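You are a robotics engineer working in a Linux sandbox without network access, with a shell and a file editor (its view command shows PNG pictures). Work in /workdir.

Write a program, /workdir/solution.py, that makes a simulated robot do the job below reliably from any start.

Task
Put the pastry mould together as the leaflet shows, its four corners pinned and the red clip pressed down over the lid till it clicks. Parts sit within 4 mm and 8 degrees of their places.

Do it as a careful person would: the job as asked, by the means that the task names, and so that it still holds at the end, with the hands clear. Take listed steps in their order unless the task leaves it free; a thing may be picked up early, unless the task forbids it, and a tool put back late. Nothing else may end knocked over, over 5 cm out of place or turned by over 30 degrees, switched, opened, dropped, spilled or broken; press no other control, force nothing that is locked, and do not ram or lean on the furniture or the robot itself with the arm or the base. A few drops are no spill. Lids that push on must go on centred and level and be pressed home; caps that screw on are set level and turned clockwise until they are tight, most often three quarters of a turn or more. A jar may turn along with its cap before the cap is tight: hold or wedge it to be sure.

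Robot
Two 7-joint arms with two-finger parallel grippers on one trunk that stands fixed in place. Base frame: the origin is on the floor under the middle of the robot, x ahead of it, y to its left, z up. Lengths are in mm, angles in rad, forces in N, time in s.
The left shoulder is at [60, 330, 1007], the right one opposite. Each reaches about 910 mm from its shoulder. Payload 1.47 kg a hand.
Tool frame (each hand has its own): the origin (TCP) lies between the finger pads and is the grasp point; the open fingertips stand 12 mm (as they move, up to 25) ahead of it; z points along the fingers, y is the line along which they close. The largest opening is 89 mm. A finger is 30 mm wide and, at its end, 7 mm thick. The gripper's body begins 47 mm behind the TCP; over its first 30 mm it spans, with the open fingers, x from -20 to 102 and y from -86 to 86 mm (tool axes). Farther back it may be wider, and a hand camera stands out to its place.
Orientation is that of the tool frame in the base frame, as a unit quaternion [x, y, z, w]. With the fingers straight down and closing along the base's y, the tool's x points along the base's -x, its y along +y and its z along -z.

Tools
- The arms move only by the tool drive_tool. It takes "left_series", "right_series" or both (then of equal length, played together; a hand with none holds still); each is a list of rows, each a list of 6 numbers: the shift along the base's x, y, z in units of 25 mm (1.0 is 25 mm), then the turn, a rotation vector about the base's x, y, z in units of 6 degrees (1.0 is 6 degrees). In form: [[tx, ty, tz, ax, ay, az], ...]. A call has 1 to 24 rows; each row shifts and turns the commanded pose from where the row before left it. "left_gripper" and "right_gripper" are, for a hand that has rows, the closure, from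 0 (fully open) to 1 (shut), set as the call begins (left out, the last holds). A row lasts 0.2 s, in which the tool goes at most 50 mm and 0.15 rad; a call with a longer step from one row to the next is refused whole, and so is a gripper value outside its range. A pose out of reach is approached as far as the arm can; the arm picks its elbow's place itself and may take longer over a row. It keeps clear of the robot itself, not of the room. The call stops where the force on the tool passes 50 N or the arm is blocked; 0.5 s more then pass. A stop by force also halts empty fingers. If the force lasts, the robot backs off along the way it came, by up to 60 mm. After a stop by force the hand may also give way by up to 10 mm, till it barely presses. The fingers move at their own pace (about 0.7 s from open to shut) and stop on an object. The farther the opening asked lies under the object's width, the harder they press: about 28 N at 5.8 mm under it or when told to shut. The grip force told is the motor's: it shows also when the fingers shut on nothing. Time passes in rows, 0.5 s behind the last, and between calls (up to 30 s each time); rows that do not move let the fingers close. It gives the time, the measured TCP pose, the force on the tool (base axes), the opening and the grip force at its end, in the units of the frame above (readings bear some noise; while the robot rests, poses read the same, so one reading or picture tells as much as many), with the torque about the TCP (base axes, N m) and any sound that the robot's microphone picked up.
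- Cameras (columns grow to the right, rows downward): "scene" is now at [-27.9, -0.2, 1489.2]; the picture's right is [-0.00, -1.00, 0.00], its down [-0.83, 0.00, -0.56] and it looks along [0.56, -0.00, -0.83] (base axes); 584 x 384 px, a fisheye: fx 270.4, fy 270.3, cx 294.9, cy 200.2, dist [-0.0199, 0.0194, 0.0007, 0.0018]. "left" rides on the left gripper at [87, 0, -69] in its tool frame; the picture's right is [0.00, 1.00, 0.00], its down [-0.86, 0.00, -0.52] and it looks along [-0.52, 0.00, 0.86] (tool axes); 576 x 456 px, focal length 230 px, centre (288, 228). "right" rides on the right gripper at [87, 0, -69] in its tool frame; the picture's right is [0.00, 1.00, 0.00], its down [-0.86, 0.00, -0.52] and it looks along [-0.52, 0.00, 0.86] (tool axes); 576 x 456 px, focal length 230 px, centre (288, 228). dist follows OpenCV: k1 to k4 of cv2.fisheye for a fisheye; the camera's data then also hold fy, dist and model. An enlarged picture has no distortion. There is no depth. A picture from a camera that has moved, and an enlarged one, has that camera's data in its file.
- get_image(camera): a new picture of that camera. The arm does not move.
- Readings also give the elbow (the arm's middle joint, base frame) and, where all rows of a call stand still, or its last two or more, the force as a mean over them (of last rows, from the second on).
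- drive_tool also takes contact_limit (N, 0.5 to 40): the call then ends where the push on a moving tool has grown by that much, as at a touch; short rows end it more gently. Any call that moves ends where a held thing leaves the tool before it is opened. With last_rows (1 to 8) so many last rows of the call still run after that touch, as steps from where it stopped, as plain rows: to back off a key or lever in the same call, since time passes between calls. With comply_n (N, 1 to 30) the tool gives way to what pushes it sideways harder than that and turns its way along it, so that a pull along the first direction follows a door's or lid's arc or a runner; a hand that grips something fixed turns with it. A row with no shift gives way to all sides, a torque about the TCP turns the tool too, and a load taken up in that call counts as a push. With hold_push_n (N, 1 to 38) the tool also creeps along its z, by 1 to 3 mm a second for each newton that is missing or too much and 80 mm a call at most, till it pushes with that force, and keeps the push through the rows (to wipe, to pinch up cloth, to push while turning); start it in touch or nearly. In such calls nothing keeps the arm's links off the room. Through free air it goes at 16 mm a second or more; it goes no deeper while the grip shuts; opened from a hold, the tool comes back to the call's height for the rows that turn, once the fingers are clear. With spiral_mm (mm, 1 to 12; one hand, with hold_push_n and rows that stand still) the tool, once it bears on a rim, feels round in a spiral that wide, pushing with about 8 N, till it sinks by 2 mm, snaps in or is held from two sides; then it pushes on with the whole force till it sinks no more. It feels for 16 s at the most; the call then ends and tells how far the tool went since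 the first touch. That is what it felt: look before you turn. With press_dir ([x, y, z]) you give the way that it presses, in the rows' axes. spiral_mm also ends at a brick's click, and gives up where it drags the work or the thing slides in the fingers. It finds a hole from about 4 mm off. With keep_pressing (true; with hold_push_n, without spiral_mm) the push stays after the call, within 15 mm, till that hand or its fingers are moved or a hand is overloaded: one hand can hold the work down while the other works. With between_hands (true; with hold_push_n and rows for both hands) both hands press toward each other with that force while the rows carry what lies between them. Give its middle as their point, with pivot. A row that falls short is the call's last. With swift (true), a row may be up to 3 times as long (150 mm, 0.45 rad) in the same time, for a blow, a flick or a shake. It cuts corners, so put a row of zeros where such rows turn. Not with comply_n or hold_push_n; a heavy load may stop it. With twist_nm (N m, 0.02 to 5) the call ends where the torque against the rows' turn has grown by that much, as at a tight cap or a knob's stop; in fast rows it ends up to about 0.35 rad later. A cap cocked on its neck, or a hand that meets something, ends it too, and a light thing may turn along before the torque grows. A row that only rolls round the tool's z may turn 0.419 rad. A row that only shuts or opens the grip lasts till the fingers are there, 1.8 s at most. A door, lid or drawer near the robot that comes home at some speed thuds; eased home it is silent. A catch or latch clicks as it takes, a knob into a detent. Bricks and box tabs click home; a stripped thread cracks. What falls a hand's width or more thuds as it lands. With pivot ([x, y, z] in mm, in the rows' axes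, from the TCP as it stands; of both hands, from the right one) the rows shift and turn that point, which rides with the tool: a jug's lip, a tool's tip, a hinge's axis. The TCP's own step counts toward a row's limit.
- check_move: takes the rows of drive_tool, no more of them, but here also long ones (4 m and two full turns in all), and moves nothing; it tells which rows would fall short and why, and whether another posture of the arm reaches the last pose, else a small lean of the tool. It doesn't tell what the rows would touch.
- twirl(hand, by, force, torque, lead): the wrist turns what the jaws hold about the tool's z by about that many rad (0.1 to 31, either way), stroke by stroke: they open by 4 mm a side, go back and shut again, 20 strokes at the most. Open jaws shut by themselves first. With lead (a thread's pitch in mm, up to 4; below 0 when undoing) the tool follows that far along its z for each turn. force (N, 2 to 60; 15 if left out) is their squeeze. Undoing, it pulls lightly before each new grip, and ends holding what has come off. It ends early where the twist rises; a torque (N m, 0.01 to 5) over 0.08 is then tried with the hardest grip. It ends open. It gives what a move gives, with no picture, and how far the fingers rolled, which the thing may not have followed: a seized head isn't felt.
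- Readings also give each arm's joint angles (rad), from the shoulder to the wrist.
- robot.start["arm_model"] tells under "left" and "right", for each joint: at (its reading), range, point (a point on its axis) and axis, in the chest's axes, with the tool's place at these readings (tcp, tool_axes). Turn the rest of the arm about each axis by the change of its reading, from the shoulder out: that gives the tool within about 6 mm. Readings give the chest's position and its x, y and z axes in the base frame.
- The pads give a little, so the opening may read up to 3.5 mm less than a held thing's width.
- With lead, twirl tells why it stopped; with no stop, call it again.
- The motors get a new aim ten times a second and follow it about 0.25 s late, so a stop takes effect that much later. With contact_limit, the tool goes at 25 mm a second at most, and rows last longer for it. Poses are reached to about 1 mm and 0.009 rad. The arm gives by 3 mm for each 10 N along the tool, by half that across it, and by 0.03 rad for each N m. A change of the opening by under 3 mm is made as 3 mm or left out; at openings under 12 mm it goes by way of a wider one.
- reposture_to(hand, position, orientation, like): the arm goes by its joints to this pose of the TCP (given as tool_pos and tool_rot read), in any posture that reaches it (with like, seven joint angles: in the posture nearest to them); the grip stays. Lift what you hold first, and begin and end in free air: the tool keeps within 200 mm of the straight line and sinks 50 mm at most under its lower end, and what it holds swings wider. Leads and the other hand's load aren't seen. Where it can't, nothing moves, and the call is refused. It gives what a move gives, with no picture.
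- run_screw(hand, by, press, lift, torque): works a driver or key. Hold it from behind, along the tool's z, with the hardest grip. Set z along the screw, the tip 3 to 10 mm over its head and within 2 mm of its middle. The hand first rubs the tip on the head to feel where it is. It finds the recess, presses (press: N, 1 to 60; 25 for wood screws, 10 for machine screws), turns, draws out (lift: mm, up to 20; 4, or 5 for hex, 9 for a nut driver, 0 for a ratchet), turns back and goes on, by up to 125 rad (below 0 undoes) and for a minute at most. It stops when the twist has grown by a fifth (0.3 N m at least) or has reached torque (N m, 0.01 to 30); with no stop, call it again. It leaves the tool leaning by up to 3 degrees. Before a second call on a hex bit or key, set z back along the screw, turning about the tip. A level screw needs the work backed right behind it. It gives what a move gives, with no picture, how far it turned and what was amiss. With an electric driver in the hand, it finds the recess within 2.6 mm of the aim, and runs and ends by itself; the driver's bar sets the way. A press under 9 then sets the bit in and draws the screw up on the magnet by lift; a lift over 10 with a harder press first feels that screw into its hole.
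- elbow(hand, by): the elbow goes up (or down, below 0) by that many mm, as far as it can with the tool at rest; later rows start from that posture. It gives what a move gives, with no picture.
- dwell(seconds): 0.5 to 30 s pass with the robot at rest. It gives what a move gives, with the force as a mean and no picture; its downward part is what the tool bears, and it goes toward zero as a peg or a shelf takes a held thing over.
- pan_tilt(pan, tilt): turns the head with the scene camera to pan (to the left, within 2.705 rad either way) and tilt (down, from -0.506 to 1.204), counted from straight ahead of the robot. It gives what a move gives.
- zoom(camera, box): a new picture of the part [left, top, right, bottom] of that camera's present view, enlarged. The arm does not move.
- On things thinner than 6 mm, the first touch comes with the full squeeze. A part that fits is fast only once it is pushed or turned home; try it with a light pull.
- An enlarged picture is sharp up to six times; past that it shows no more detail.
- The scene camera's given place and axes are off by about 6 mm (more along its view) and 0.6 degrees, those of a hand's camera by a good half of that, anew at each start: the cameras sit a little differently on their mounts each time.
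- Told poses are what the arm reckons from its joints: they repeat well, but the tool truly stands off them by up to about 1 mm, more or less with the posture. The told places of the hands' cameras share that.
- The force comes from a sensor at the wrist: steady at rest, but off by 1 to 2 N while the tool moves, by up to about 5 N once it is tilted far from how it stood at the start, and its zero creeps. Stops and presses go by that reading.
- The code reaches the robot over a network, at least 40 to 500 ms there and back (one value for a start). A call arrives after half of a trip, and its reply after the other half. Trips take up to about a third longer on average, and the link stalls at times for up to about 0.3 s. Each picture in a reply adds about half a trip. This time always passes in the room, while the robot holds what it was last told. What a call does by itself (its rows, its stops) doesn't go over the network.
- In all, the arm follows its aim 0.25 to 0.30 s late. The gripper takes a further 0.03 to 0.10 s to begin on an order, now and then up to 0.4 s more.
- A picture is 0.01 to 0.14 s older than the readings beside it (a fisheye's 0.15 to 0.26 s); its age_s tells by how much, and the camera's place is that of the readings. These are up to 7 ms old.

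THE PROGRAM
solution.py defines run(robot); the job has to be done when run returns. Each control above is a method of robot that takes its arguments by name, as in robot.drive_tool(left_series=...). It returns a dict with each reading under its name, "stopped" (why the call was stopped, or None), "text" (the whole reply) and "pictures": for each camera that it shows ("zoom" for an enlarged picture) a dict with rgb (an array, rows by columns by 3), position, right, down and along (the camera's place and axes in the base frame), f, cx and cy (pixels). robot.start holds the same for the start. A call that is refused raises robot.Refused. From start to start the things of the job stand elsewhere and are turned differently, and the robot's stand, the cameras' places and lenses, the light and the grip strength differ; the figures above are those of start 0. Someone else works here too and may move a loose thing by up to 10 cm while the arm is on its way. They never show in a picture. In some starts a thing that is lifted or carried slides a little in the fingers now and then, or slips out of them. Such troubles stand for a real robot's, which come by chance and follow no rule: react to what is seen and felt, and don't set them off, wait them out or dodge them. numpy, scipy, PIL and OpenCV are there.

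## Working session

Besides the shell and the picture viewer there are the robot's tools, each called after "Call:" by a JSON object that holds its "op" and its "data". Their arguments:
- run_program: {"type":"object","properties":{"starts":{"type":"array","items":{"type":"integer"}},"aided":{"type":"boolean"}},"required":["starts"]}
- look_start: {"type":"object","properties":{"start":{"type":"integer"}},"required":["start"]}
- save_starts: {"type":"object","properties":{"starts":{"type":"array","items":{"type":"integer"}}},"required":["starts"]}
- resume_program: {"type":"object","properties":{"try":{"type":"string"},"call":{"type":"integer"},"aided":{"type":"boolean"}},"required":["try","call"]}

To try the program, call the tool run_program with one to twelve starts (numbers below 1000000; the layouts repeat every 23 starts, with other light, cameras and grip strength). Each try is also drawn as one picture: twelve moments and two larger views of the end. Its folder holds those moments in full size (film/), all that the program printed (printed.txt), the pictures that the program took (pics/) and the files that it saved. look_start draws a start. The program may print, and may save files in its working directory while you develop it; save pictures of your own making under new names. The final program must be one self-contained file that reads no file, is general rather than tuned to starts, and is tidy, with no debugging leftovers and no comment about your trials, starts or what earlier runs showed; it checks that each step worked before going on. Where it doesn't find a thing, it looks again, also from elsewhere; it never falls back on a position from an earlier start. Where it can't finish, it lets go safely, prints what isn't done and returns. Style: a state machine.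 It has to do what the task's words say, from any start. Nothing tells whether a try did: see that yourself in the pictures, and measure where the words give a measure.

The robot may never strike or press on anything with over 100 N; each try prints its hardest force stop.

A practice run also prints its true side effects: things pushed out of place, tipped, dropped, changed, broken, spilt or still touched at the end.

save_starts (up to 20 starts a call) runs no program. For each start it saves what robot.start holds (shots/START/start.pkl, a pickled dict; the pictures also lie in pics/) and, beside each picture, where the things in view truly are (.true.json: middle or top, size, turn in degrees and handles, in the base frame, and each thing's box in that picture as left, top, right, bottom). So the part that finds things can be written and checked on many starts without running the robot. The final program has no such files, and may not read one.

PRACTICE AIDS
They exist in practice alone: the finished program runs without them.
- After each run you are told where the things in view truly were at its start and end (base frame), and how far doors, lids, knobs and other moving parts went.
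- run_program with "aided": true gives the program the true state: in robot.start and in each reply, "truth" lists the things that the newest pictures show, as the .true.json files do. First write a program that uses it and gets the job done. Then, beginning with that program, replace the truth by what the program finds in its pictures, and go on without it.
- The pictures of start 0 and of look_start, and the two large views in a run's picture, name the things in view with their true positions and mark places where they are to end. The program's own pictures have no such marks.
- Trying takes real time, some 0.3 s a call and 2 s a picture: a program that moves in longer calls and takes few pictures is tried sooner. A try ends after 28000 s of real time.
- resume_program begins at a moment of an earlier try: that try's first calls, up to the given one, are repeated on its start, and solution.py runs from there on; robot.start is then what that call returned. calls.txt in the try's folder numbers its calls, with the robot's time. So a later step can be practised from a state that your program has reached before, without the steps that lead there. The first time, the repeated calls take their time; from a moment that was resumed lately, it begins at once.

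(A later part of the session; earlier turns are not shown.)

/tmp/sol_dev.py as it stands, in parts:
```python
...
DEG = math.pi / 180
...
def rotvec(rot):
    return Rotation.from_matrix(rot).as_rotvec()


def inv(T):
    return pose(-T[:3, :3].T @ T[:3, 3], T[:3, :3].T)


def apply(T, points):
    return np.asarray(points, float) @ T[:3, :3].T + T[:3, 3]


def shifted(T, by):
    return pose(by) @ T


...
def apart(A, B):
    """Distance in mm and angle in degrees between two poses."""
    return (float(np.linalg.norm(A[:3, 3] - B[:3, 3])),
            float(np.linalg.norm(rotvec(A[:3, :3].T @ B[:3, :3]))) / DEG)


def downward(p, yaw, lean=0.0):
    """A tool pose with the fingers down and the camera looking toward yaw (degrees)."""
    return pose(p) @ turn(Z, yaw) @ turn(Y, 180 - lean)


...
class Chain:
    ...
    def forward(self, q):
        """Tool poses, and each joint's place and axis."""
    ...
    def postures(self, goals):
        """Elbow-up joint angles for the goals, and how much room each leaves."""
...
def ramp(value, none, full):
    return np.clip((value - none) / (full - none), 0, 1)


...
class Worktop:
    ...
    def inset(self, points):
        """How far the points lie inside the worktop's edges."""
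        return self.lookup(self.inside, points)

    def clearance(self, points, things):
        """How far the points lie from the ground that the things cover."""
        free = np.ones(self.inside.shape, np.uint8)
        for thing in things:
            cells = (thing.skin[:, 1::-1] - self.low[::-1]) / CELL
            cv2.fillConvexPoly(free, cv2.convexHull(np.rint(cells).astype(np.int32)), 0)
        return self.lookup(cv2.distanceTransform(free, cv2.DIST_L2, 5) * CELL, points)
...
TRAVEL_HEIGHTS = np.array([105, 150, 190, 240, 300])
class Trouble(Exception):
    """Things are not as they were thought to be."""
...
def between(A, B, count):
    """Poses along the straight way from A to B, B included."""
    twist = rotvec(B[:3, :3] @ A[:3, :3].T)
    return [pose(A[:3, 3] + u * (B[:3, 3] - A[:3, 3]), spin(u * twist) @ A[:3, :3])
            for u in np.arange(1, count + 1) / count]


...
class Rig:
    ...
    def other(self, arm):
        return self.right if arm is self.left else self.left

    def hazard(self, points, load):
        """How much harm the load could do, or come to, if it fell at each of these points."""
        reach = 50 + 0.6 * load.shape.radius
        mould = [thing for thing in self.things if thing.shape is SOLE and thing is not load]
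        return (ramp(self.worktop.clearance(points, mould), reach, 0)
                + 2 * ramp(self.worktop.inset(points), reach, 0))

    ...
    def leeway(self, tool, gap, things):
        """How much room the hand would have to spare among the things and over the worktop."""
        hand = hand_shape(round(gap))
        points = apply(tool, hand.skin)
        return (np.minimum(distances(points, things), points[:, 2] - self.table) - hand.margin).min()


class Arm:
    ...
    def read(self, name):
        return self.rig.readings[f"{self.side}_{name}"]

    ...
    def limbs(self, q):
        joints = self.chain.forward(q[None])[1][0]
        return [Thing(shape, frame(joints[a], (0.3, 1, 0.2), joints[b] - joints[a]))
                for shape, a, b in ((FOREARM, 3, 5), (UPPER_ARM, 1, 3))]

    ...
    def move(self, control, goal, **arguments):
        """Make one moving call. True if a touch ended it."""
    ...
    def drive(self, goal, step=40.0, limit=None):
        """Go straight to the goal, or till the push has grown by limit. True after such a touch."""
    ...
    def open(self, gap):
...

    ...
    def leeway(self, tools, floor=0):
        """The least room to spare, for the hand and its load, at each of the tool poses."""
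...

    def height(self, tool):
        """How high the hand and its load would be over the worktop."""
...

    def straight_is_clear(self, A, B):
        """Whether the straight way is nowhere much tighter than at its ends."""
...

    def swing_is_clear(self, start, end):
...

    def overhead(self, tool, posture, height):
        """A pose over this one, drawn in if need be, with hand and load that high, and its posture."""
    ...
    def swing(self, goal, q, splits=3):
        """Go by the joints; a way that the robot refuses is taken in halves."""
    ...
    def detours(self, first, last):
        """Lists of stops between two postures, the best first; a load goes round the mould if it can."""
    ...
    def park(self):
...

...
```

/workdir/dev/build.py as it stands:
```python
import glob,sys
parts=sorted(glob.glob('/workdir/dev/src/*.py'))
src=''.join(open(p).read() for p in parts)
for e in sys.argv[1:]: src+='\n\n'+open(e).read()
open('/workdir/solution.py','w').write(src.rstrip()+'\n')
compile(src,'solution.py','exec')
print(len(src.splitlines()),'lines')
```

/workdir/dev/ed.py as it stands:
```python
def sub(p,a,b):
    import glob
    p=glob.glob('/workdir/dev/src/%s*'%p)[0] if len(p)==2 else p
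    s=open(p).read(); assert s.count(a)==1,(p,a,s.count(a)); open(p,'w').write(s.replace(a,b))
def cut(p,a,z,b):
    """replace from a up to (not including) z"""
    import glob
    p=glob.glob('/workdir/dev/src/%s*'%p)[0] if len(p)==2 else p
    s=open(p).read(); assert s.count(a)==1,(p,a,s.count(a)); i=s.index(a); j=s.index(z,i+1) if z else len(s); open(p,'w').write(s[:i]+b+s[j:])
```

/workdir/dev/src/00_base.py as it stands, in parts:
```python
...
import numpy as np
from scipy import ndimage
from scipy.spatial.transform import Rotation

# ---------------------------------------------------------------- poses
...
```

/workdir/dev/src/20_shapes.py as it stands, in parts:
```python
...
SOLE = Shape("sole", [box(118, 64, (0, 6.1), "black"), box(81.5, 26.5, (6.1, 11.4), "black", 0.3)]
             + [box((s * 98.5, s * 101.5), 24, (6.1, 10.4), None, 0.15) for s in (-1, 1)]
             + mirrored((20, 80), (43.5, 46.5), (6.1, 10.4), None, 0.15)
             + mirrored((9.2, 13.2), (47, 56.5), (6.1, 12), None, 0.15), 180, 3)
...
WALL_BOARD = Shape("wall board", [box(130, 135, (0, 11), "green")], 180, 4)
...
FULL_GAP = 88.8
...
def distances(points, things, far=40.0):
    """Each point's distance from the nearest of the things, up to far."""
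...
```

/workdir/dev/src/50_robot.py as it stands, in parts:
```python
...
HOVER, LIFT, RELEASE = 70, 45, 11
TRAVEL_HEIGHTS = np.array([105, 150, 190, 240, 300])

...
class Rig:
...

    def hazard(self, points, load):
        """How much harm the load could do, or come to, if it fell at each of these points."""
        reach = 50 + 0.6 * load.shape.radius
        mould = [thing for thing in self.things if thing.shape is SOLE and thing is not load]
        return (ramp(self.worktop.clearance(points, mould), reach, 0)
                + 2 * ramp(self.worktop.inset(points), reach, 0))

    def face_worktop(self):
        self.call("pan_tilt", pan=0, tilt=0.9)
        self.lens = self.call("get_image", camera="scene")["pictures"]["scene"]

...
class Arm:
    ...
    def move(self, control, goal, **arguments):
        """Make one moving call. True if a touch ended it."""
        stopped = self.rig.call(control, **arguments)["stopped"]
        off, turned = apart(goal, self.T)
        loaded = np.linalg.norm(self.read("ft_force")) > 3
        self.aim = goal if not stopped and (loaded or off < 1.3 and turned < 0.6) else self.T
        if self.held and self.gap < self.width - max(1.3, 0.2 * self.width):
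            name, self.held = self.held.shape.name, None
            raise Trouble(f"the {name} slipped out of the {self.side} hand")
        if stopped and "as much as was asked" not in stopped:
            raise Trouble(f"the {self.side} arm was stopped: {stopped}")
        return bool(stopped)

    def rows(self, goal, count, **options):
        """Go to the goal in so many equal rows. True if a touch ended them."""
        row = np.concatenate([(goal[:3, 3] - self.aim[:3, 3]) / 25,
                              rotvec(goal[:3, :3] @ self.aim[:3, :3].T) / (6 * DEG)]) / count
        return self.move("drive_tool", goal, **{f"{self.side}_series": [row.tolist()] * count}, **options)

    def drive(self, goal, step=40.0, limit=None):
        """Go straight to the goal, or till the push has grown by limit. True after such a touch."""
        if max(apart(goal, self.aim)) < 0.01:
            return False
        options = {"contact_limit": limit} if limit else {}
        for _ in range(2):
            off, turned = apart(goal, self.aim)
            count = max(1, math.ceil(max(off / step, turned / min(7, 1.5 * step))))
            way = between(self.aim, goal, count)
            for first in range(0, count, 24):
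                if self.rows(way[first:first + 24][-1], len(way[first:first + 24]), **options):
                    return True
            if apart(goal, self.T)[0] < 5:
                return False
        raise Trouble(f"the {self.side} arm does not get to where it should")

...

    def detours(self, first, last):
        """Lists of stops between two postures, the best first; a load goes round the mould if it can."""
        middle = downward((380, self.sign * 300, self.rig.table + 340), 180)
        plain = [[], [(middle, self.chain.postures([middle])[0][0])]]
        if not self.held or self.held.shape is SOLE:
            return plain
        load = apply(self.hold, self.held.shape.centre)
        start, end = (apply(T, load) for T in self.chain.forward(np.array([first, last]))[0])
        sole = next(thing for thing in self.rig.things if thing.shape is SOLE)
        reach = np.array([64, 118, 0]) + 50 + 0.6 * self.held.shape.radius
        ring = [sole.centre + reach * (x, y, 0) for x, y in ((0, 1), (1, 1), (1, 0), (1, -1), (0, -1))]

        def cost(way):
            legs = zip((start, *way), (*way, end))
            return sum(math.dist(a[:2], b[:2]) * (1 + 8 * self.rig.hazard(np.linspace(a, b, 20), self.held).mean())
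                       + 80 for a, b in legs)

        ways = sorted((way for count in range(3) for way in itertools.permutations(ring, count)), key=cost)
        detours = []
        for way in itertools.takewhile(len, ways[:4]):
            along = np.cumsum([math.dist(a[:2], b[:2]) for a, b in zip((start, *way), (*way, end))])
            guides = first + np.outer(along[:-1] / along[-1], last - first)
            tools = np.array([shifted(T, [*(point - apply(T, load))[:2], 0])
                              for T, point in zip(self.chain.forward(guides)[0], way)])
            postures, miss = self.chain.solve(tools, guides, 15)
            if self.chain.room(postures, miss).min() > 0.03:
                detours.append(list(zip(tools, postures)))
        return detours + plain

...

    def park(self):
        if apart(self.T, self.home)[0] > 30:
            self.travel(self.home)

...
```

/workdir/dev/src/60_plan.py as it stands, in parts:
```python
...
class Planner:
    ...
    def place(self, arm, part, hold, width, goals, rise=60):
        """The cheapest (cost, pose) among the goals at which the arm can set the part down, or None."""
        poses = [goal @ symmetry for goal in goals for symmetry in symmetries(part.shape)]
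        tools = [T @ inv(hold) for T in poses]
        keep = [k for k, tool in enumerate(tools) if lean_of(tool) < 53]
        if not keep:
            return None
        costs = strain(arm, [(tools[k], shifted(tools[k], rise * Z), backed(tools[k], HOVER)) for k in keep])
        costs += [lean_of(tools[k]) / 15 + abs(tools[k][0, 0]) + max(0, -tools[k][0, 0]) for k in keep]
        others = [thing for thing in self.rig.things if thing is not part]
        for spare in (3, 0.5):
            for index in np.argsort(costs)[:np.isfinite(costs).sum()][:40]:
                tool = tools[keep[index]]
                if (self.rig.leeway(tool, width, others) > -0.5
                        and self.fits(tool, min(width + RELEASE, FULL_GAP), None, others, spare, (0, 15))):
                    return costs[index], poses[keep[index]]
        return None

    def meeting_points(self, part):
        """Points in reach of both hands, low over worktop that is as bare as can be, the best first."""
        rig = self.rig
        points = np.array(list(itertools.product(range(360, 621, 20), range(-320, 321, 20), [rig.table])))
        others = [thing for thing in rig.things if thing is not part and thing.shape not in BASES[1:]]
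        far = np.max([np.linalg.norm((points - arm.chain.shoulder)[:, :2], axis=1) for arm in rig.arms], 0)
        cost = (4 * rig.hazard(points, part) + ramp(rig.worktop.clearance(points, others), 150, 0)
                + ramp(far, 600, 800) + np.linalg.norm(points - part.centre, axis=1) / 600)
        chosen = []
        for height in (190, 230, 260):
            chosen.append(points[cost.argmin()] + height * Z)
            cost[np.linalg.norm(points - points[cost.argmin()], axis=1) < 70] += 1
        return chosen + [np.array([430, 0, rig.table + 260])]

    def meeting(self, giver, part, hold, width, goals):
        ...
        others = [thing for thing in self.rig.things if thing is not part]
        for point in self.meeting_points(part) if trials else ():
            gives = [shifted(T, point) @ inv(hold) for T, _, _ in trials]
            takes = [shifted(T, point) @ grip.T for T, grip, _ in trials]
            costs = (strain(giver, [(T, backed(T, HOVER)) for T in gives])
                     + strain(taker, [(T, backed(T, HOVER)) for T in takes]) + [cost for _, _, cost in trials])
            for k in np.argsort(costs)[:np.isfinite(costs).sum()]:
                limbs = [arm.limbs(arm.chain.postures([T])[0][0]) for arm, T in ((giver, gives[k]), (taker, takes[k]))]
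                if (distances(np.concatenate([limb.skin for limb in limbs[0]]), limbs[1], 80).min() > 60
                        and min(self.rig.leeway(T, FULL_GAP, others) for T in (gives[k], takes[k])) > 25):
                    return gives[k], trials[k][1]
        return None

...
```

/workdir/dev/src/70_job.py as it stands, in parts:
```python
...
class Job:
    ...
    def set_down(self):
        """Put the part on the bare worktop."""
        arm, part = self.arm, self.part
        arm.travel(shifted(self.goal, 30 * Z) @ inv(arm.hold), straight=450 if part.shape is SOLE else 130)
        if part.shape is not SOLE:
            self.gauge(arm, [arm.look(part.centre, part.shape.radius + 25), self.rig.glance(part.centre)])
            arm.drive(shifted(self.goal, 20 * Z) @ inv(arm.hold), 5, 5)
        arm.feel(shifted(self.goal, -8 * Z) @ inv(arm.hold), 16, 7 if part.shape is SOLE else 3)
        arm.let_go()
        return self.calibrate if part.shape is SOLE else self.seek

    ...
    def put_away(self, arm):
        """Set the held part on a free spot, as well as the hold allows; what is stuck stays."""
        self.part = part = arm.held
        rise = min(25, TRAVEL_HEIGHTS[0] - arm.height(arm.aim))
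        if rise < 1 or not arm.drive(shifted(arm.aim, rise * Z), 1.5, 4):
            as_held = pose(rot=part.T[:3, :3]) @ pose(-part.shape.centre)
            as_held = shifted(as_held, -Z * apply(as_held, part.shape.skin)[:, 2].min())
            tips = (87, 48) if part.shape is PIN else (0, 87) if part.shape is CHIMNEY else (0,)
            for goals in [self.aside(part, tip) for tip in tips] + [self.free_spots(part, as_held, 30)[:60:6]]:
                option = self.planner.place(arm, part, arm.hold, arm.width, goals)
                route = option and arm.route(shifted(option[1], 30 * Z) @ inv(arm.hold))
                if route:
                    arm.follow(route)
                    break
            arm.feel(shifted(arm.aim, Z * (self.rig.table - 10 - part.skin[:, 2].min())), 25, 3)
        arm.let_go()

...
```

View /tmp/m.png

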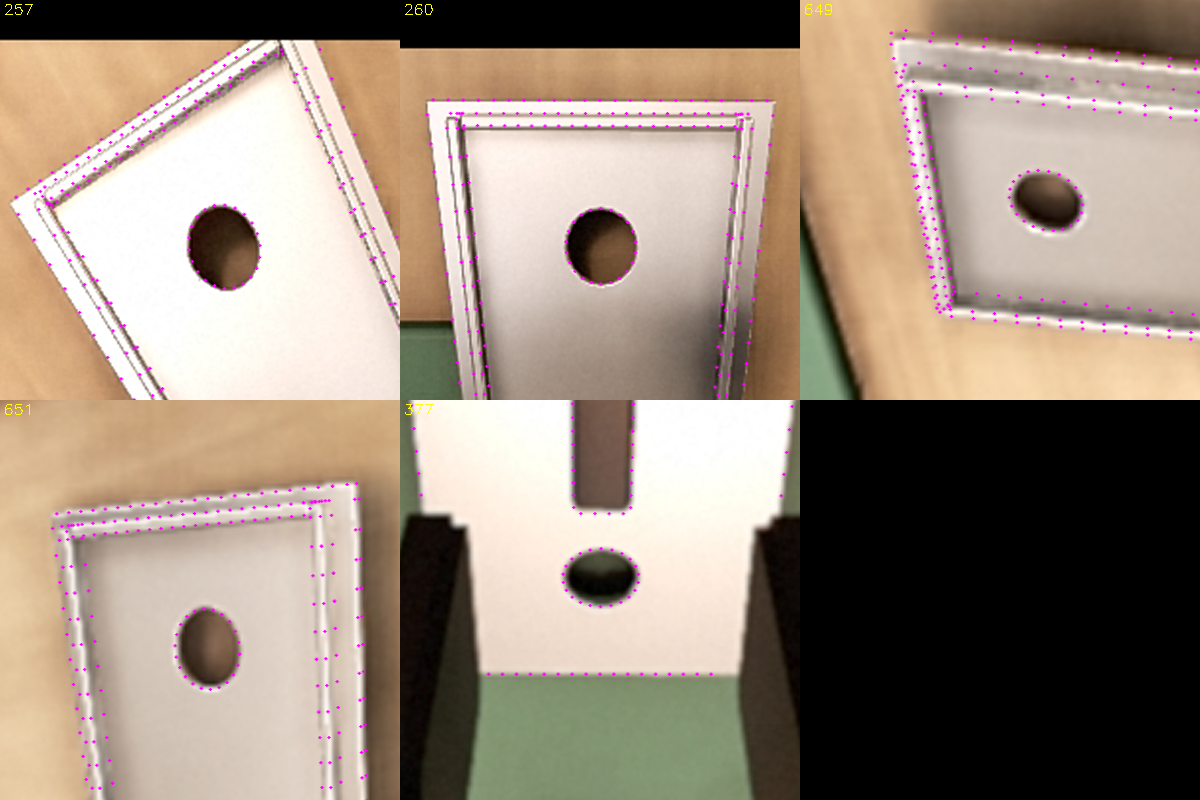

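```bash
cd /workdir; cat > /tmp/e.py <<'E'
exec(open('dev/ed.py').read())
sub('00','from scipy import ndimage\n','from scipy import ndimage\nfrom scipy.sparse import csgraph\n')
cut('50','    def hazard(self, points, load):','    def face_worktop','''    def hazard(self, points, load):
        """How much harm the load could do, or come to, if it fell at each of these points."""
        reach, others = 50 + 0.6 * load.shape.radius, [thing for thing in self.things if thing is not load]
        mould = [thing for thing in others if thing.shape is SOLE]
        clutter = [thing for thing in others if thing.shape not in (SOLE, WALL_BOARD)]
        return (ramp(self.worktop.clearance(points, mould), reach, 0)
                + 0.4 * ramp(self.worktop.clearance(points, clutter), reach / 2, 0)
                + 2 * ramp(self.worktop.inset(points), reach, 0))

''')
cut('50','        if self.held and self.gap < self.width','    def drive(self','''        if self.held and self.gap < self.width - max(1.3, 0.2 * self.width):
            lost, self.held = self.held, None
            if self.rig.other(self).held is not lost:
                self.rig.things.remove(lost)
            raise Trouble(f"the {lost.shape.name} slipped out of the {self.side} hand")
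        touched = "as much as was asked" in (stopped or "")
        if stopped and not touched and (self.held or "left the tool" not in stopped):
            raise Trouble(f"the {self.side} arm was stopped: {stopped}")
        return touched

    def play(self, way, **options):
        """Go through the poses, one to a row. True if a touch ended them."""
        for first in range(0, len(way), 24):
            stretch = [self.aim, *way[first:first + 24]]
            rows = [[*(B[:3, 3] - A[:3, 3]) / 25, *rotvec(B[:3, :3] @ A[:3, :3].T) / (6 * DEG)]
                    for A, B in zip(stretch, stretch[1:])]
            if self.move("drive_tool", stretch[-1], **{f"{self.side}_series": np.array(rows).tolist()}, **options):
                return True
        return False

    def rows(self, goal, count, **options):
        return self.play(between(self.aim, goal, count), **options)

''')
sub('50','''            way = between(self.aim, goal, count)
            for first in range(0, count, 24):
                if self.rows(way[first:first + 24][-1], len(way[first:first + 24]), **options):
                    return True
''','''            if self.rows(goal, count, **options):
                return True
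''')
cut('50','    def detours(self','    def park(self','''    def lane(self, start, end):
        """Corners of the level way between two points on which a fall of the load would do least harm."""
        nodes = np.array(list(itertools.product(range(280, 761, 60), range(-480, 601, 60))))
        reach = np.linalg.norm(nodes - self.chain.shoulder[:2], axis=1)
        nodes = np.vstack([start, end, nodes[(reach > 300) & (reach < 650)]])
        lines = np.linspace(nodes[:, None], nodes[None], 14)
        cost = np.linalg.norm(lines[-1] - lines[0], axis=2) * (1 + 8 * self.rig.hazard(lines, self.held).mean(0))
        onward, way = csgraph.dijkstra(cost + 60, indices=1, return_predecessors=True)[1], [0]
        while way[-1] != 1:
            way.append(onward[way[-1]])
        return nodes[way]

    def glide(self, lane, goal, posture):
        """Poses that carry the load along the lane, as low as what stands there allows, or None."""
        load = apply(self.hold, self.held.shape.centre)
        along = np.cumsum([0, *np.linalg.norm(np.diff(lane, axis=0), axis=1)])
        count = math.ceil(max(along[-1] / 30, np.abs(posture - self.q).max() / 0.085, 2))
        steps = np.arange(count + 1)
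        points = np.column_stack([np.interp(steps / count * along[-1], along, side) for side in lane.T])
        tools = [self.aim, *self.chain.forward(np.linspace(self.q, posture, count + 1))[0][1:-1], goal]
        tools = [shifted(T, [*(point - apply(T, load)[:2]), -self.height(T)]) for T, point in zip(tools, points)]
        ends = np.array([[self.height(self.aim)], [self.height(goal)]])
        rows = np.array([steps, steps[::-1]])
        heights = np.maximum(np.minimum(CARRY[self.held.shape is not SOLE], (ends + 15 * rows).min(0)),
                             (ends - 22 * rows).max(0))
        needs = np.minimum(23, (self.leeway([self.aim, goal])[:, None] + 10 * rows).min(0)) - 1
        raised = np.zeros(count + 1)
        for k in steps:
            while self.leeway([shifted(tools[k], heights[k] * Z)])[0] < needs[k]:
                raised[k] = heights[k] = heights[k] + 8
                if heights[k] > TRAVEL_HEIGHTS[2]:
                    return None
        heights = np.maximum(heights, (raised - 22 * np.maximum(0, np.abs(steps[:, None] - steps) - 1)).max(1))
        way = [shifted(T, height * Z) for T, height in zip(tools, heights)]
        q, least = self.q, min(0.03, self.chain.onward(self.q, [self.aim])[1][0] - 0.03)
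        for T in [*way, goal]:
            (q,), (room,) = self.chain.onward(q, [T])
            if room < least:
                return None
        fits = np.abs(q - posture).max() < 0.6 and (self.leeway(way) >= needs - 3).all()
        return way if fits and (np.array([apart(*pair) for pair in zip(way, way[1:])]) < (49, 8.4)).all() else None

    def route(self, goal):
        """Stretches of the way to the goal: straight if that is near and clear, low with a load, else overhead.

        Each stretch is a list of poses, with the posture to swing to or with None for rows.
        """
        (off, turned), posture = apart(self.aim, goal), self.chain.postures([goal])[0][0]
        if (off < 130 and turned < 30 and np.abs(posture - self.q).max() < 0.8 + off / 500
                and self.straight_is_clear(self.aim, goal)):
            return [([goal], None)]
        if self.held:
            ends = np.array([apply(T @ self.hold, self.held.shape.centre)[:2] for T in (self.aim, goal)])
            for lane in (self.lane(*ends), ends):
                way = self.glide(lane, goal, posture)
                if way:
                    return [(way[:1], None), (way[1:], None), ([goal], None)]
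        leaving = functools.cache(lambda height: self.overhead(self.aim, self.q, height))
        arriving = functools.cache(lambda height: self.overhead(goal, posture, height))
        middle = downward((380, self.sign * 300, self.rig.table + 340), 180)
        for detour in ([], [(middle, self.chain.postures([middle])[0][0])]):
            for heights in sorted(itertools.product(TRAVEL_HEIGHTS, repeat=2), key=max):
                stops = [leaving(heights[0]), *detour, arriving(heights[1])]
                if all(stops) and all(self.swing_is_clear(a[1], b[1]) for a, b in zip(stops, stops[1:])):
                    return [([stops[0][0]], None), *(([T], q) for T, q in stops[1:]), ([goal], None)]
        return None

    def follow(self, route):
        for way, posture in route:
            if posture is not None:
                self.swing(way[0], posture)
            elif len(way) > 1:
                self.play(way)
            else:
                self.drive(way[0])

    def travel(self, goal):
        route = self.route(goal)
        if not route:
            raise Trouble(f"the {self.side} arm finds no clear way")
        self.follow(route)

''')
sub('50','TRAVEL_HEIGHTS = np.array([105, 150, 190, 240, 300])','CARRY, TRAVEL_HEIGHTS = (28, 85), (105, 150, 190, 240, 300)')
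sub('70','''inv(arm.hold), straight=450 if part.shape is SOLE else 130)''','inv(arm.hold))')
sub('60','''        others = [thing for thing in self.rig.things if thing is not part]
        for spare in (3, 0.5):''','''        if part is arm.held and part.shape is SOLE:
            costs += [apart(arm.T, tools[k])[1] / 45 for k in keep]
        others = [thing for thing in self.rig.things if thing is not part]
        for spare in (3, 0.5):''')
sub('60','for height in (190, 230, 260):','for height in (105, 105, 140, 190, 240):')
sub('60','''                if (distances(np.concatenate([limb.skin for limb in limbs[0]]), limbs[1], 80).min() > 60
                        and min(self.rig.leeway(T, FULL_GAP, others) for T in (gives[k], takes[k])) > 25):''','''                skins = [np.concatenate([limb.skin for limb in pair]) for pair in limbs]
                if (distances(skins[0], limbs[1], 80).min() > 60
                        and distances(np.concatenate([*skins, apply(gives[k] @ hold, part.shape.skin)]), others).min() > 25
                        and min(self.rig.leeway(T, FULL_GAP, others) for T in (gives[k], takes[k])) > 25):''')
E
python3 /tmp/e.py; python3 dev/build.py; cat dev/det.py | head -40
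```

```text
2267 lines
# offline detection test: det.py starts...
exec(open('/workdir/dev/dv.py').read())
cv2.setNumThreads(1)
class Fake:
    class Refused(Exception): pass
    def __init__(s,n): s.start=pickle.load(open(f'/workdir/shots/{n}/start.pkl','rb'))
def near(th,truth):
    c=[(np.linalg.norm(th.centre-t['centre']),t) for t in truth if SH.get(t['name']) is th.shape]
    if not c: return ''
    d,t=min(c,key=lambda e:e[0]); dy=(yaw_of(th.T)-t['yaw']+180)%360-180
    if th.shape.symmetry<360: dy=(dy+90)%180-90 if th.shape.symmetry else 0
    bad=d>7 or abs(tilt_of(th.T)-t['tilt'])>6 or abs(dy)>3
    return '[BAD d%.0f t%.0f/%d dy%.0f]'%(d,tilt_of(th.T),t['tilt'],dy) if bad else ''
if __name__=='__main__':
  for s in map(int,sys.argv[1:]):
    views,truth,mounts=load(s); t0=time.time()
    job=Job(Fake(s)); rig=job.rig; rig.head,rig.left.mount,rig.right.mount=mounts['scene'],mounts['left'],mounts['right']
    vs=[v for v in views if v.tag in('scene','survey')]
    ok=job.first_sight(vs); job.take_stock(vs,*WHOLE_TOP)
    print(s,ok,len(rig.things),' '.join('%s%s%.2f'%(t.shape.name[:2],near(t,truth) if t.shape not in BASES[1:] else '',merit(vs,t,rig.things)) for t in rig.things if t.shape is not LEAFLET).replace('0.','.'),'leaf',job.all_of(LEAFLET)[0].T[:2,3].round(),round(yaw_of(job.all_of(LEAFLET)[0].T)),'%.0fs'%(time.time()-t0),flush=True)
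    pickle.dump(([(t.shape.name,t.T) for t in rig.things],rig.worktop.low,rig.worktop.inside),open('/workdir/data/scene%d.pkl'%s,'wb'))
```

```bash
cd /workdir; ls; wc -l dev/src/*.py
```

```text
backup
data
dev
pics
runs
shots
solution.py
start0
tools_truth.py
    83 dev/src/00_base.py
    72 dev/src/10_kin.py
   308 dev/src/20_shapes.py
   268 dev/src/30_fit.py
   277 dev/src/40_search.py
   389 dev/src/50_robot.py
   249 dev/src/60_plan.py
   621 dev/src/70_job.py
  2267 total
```

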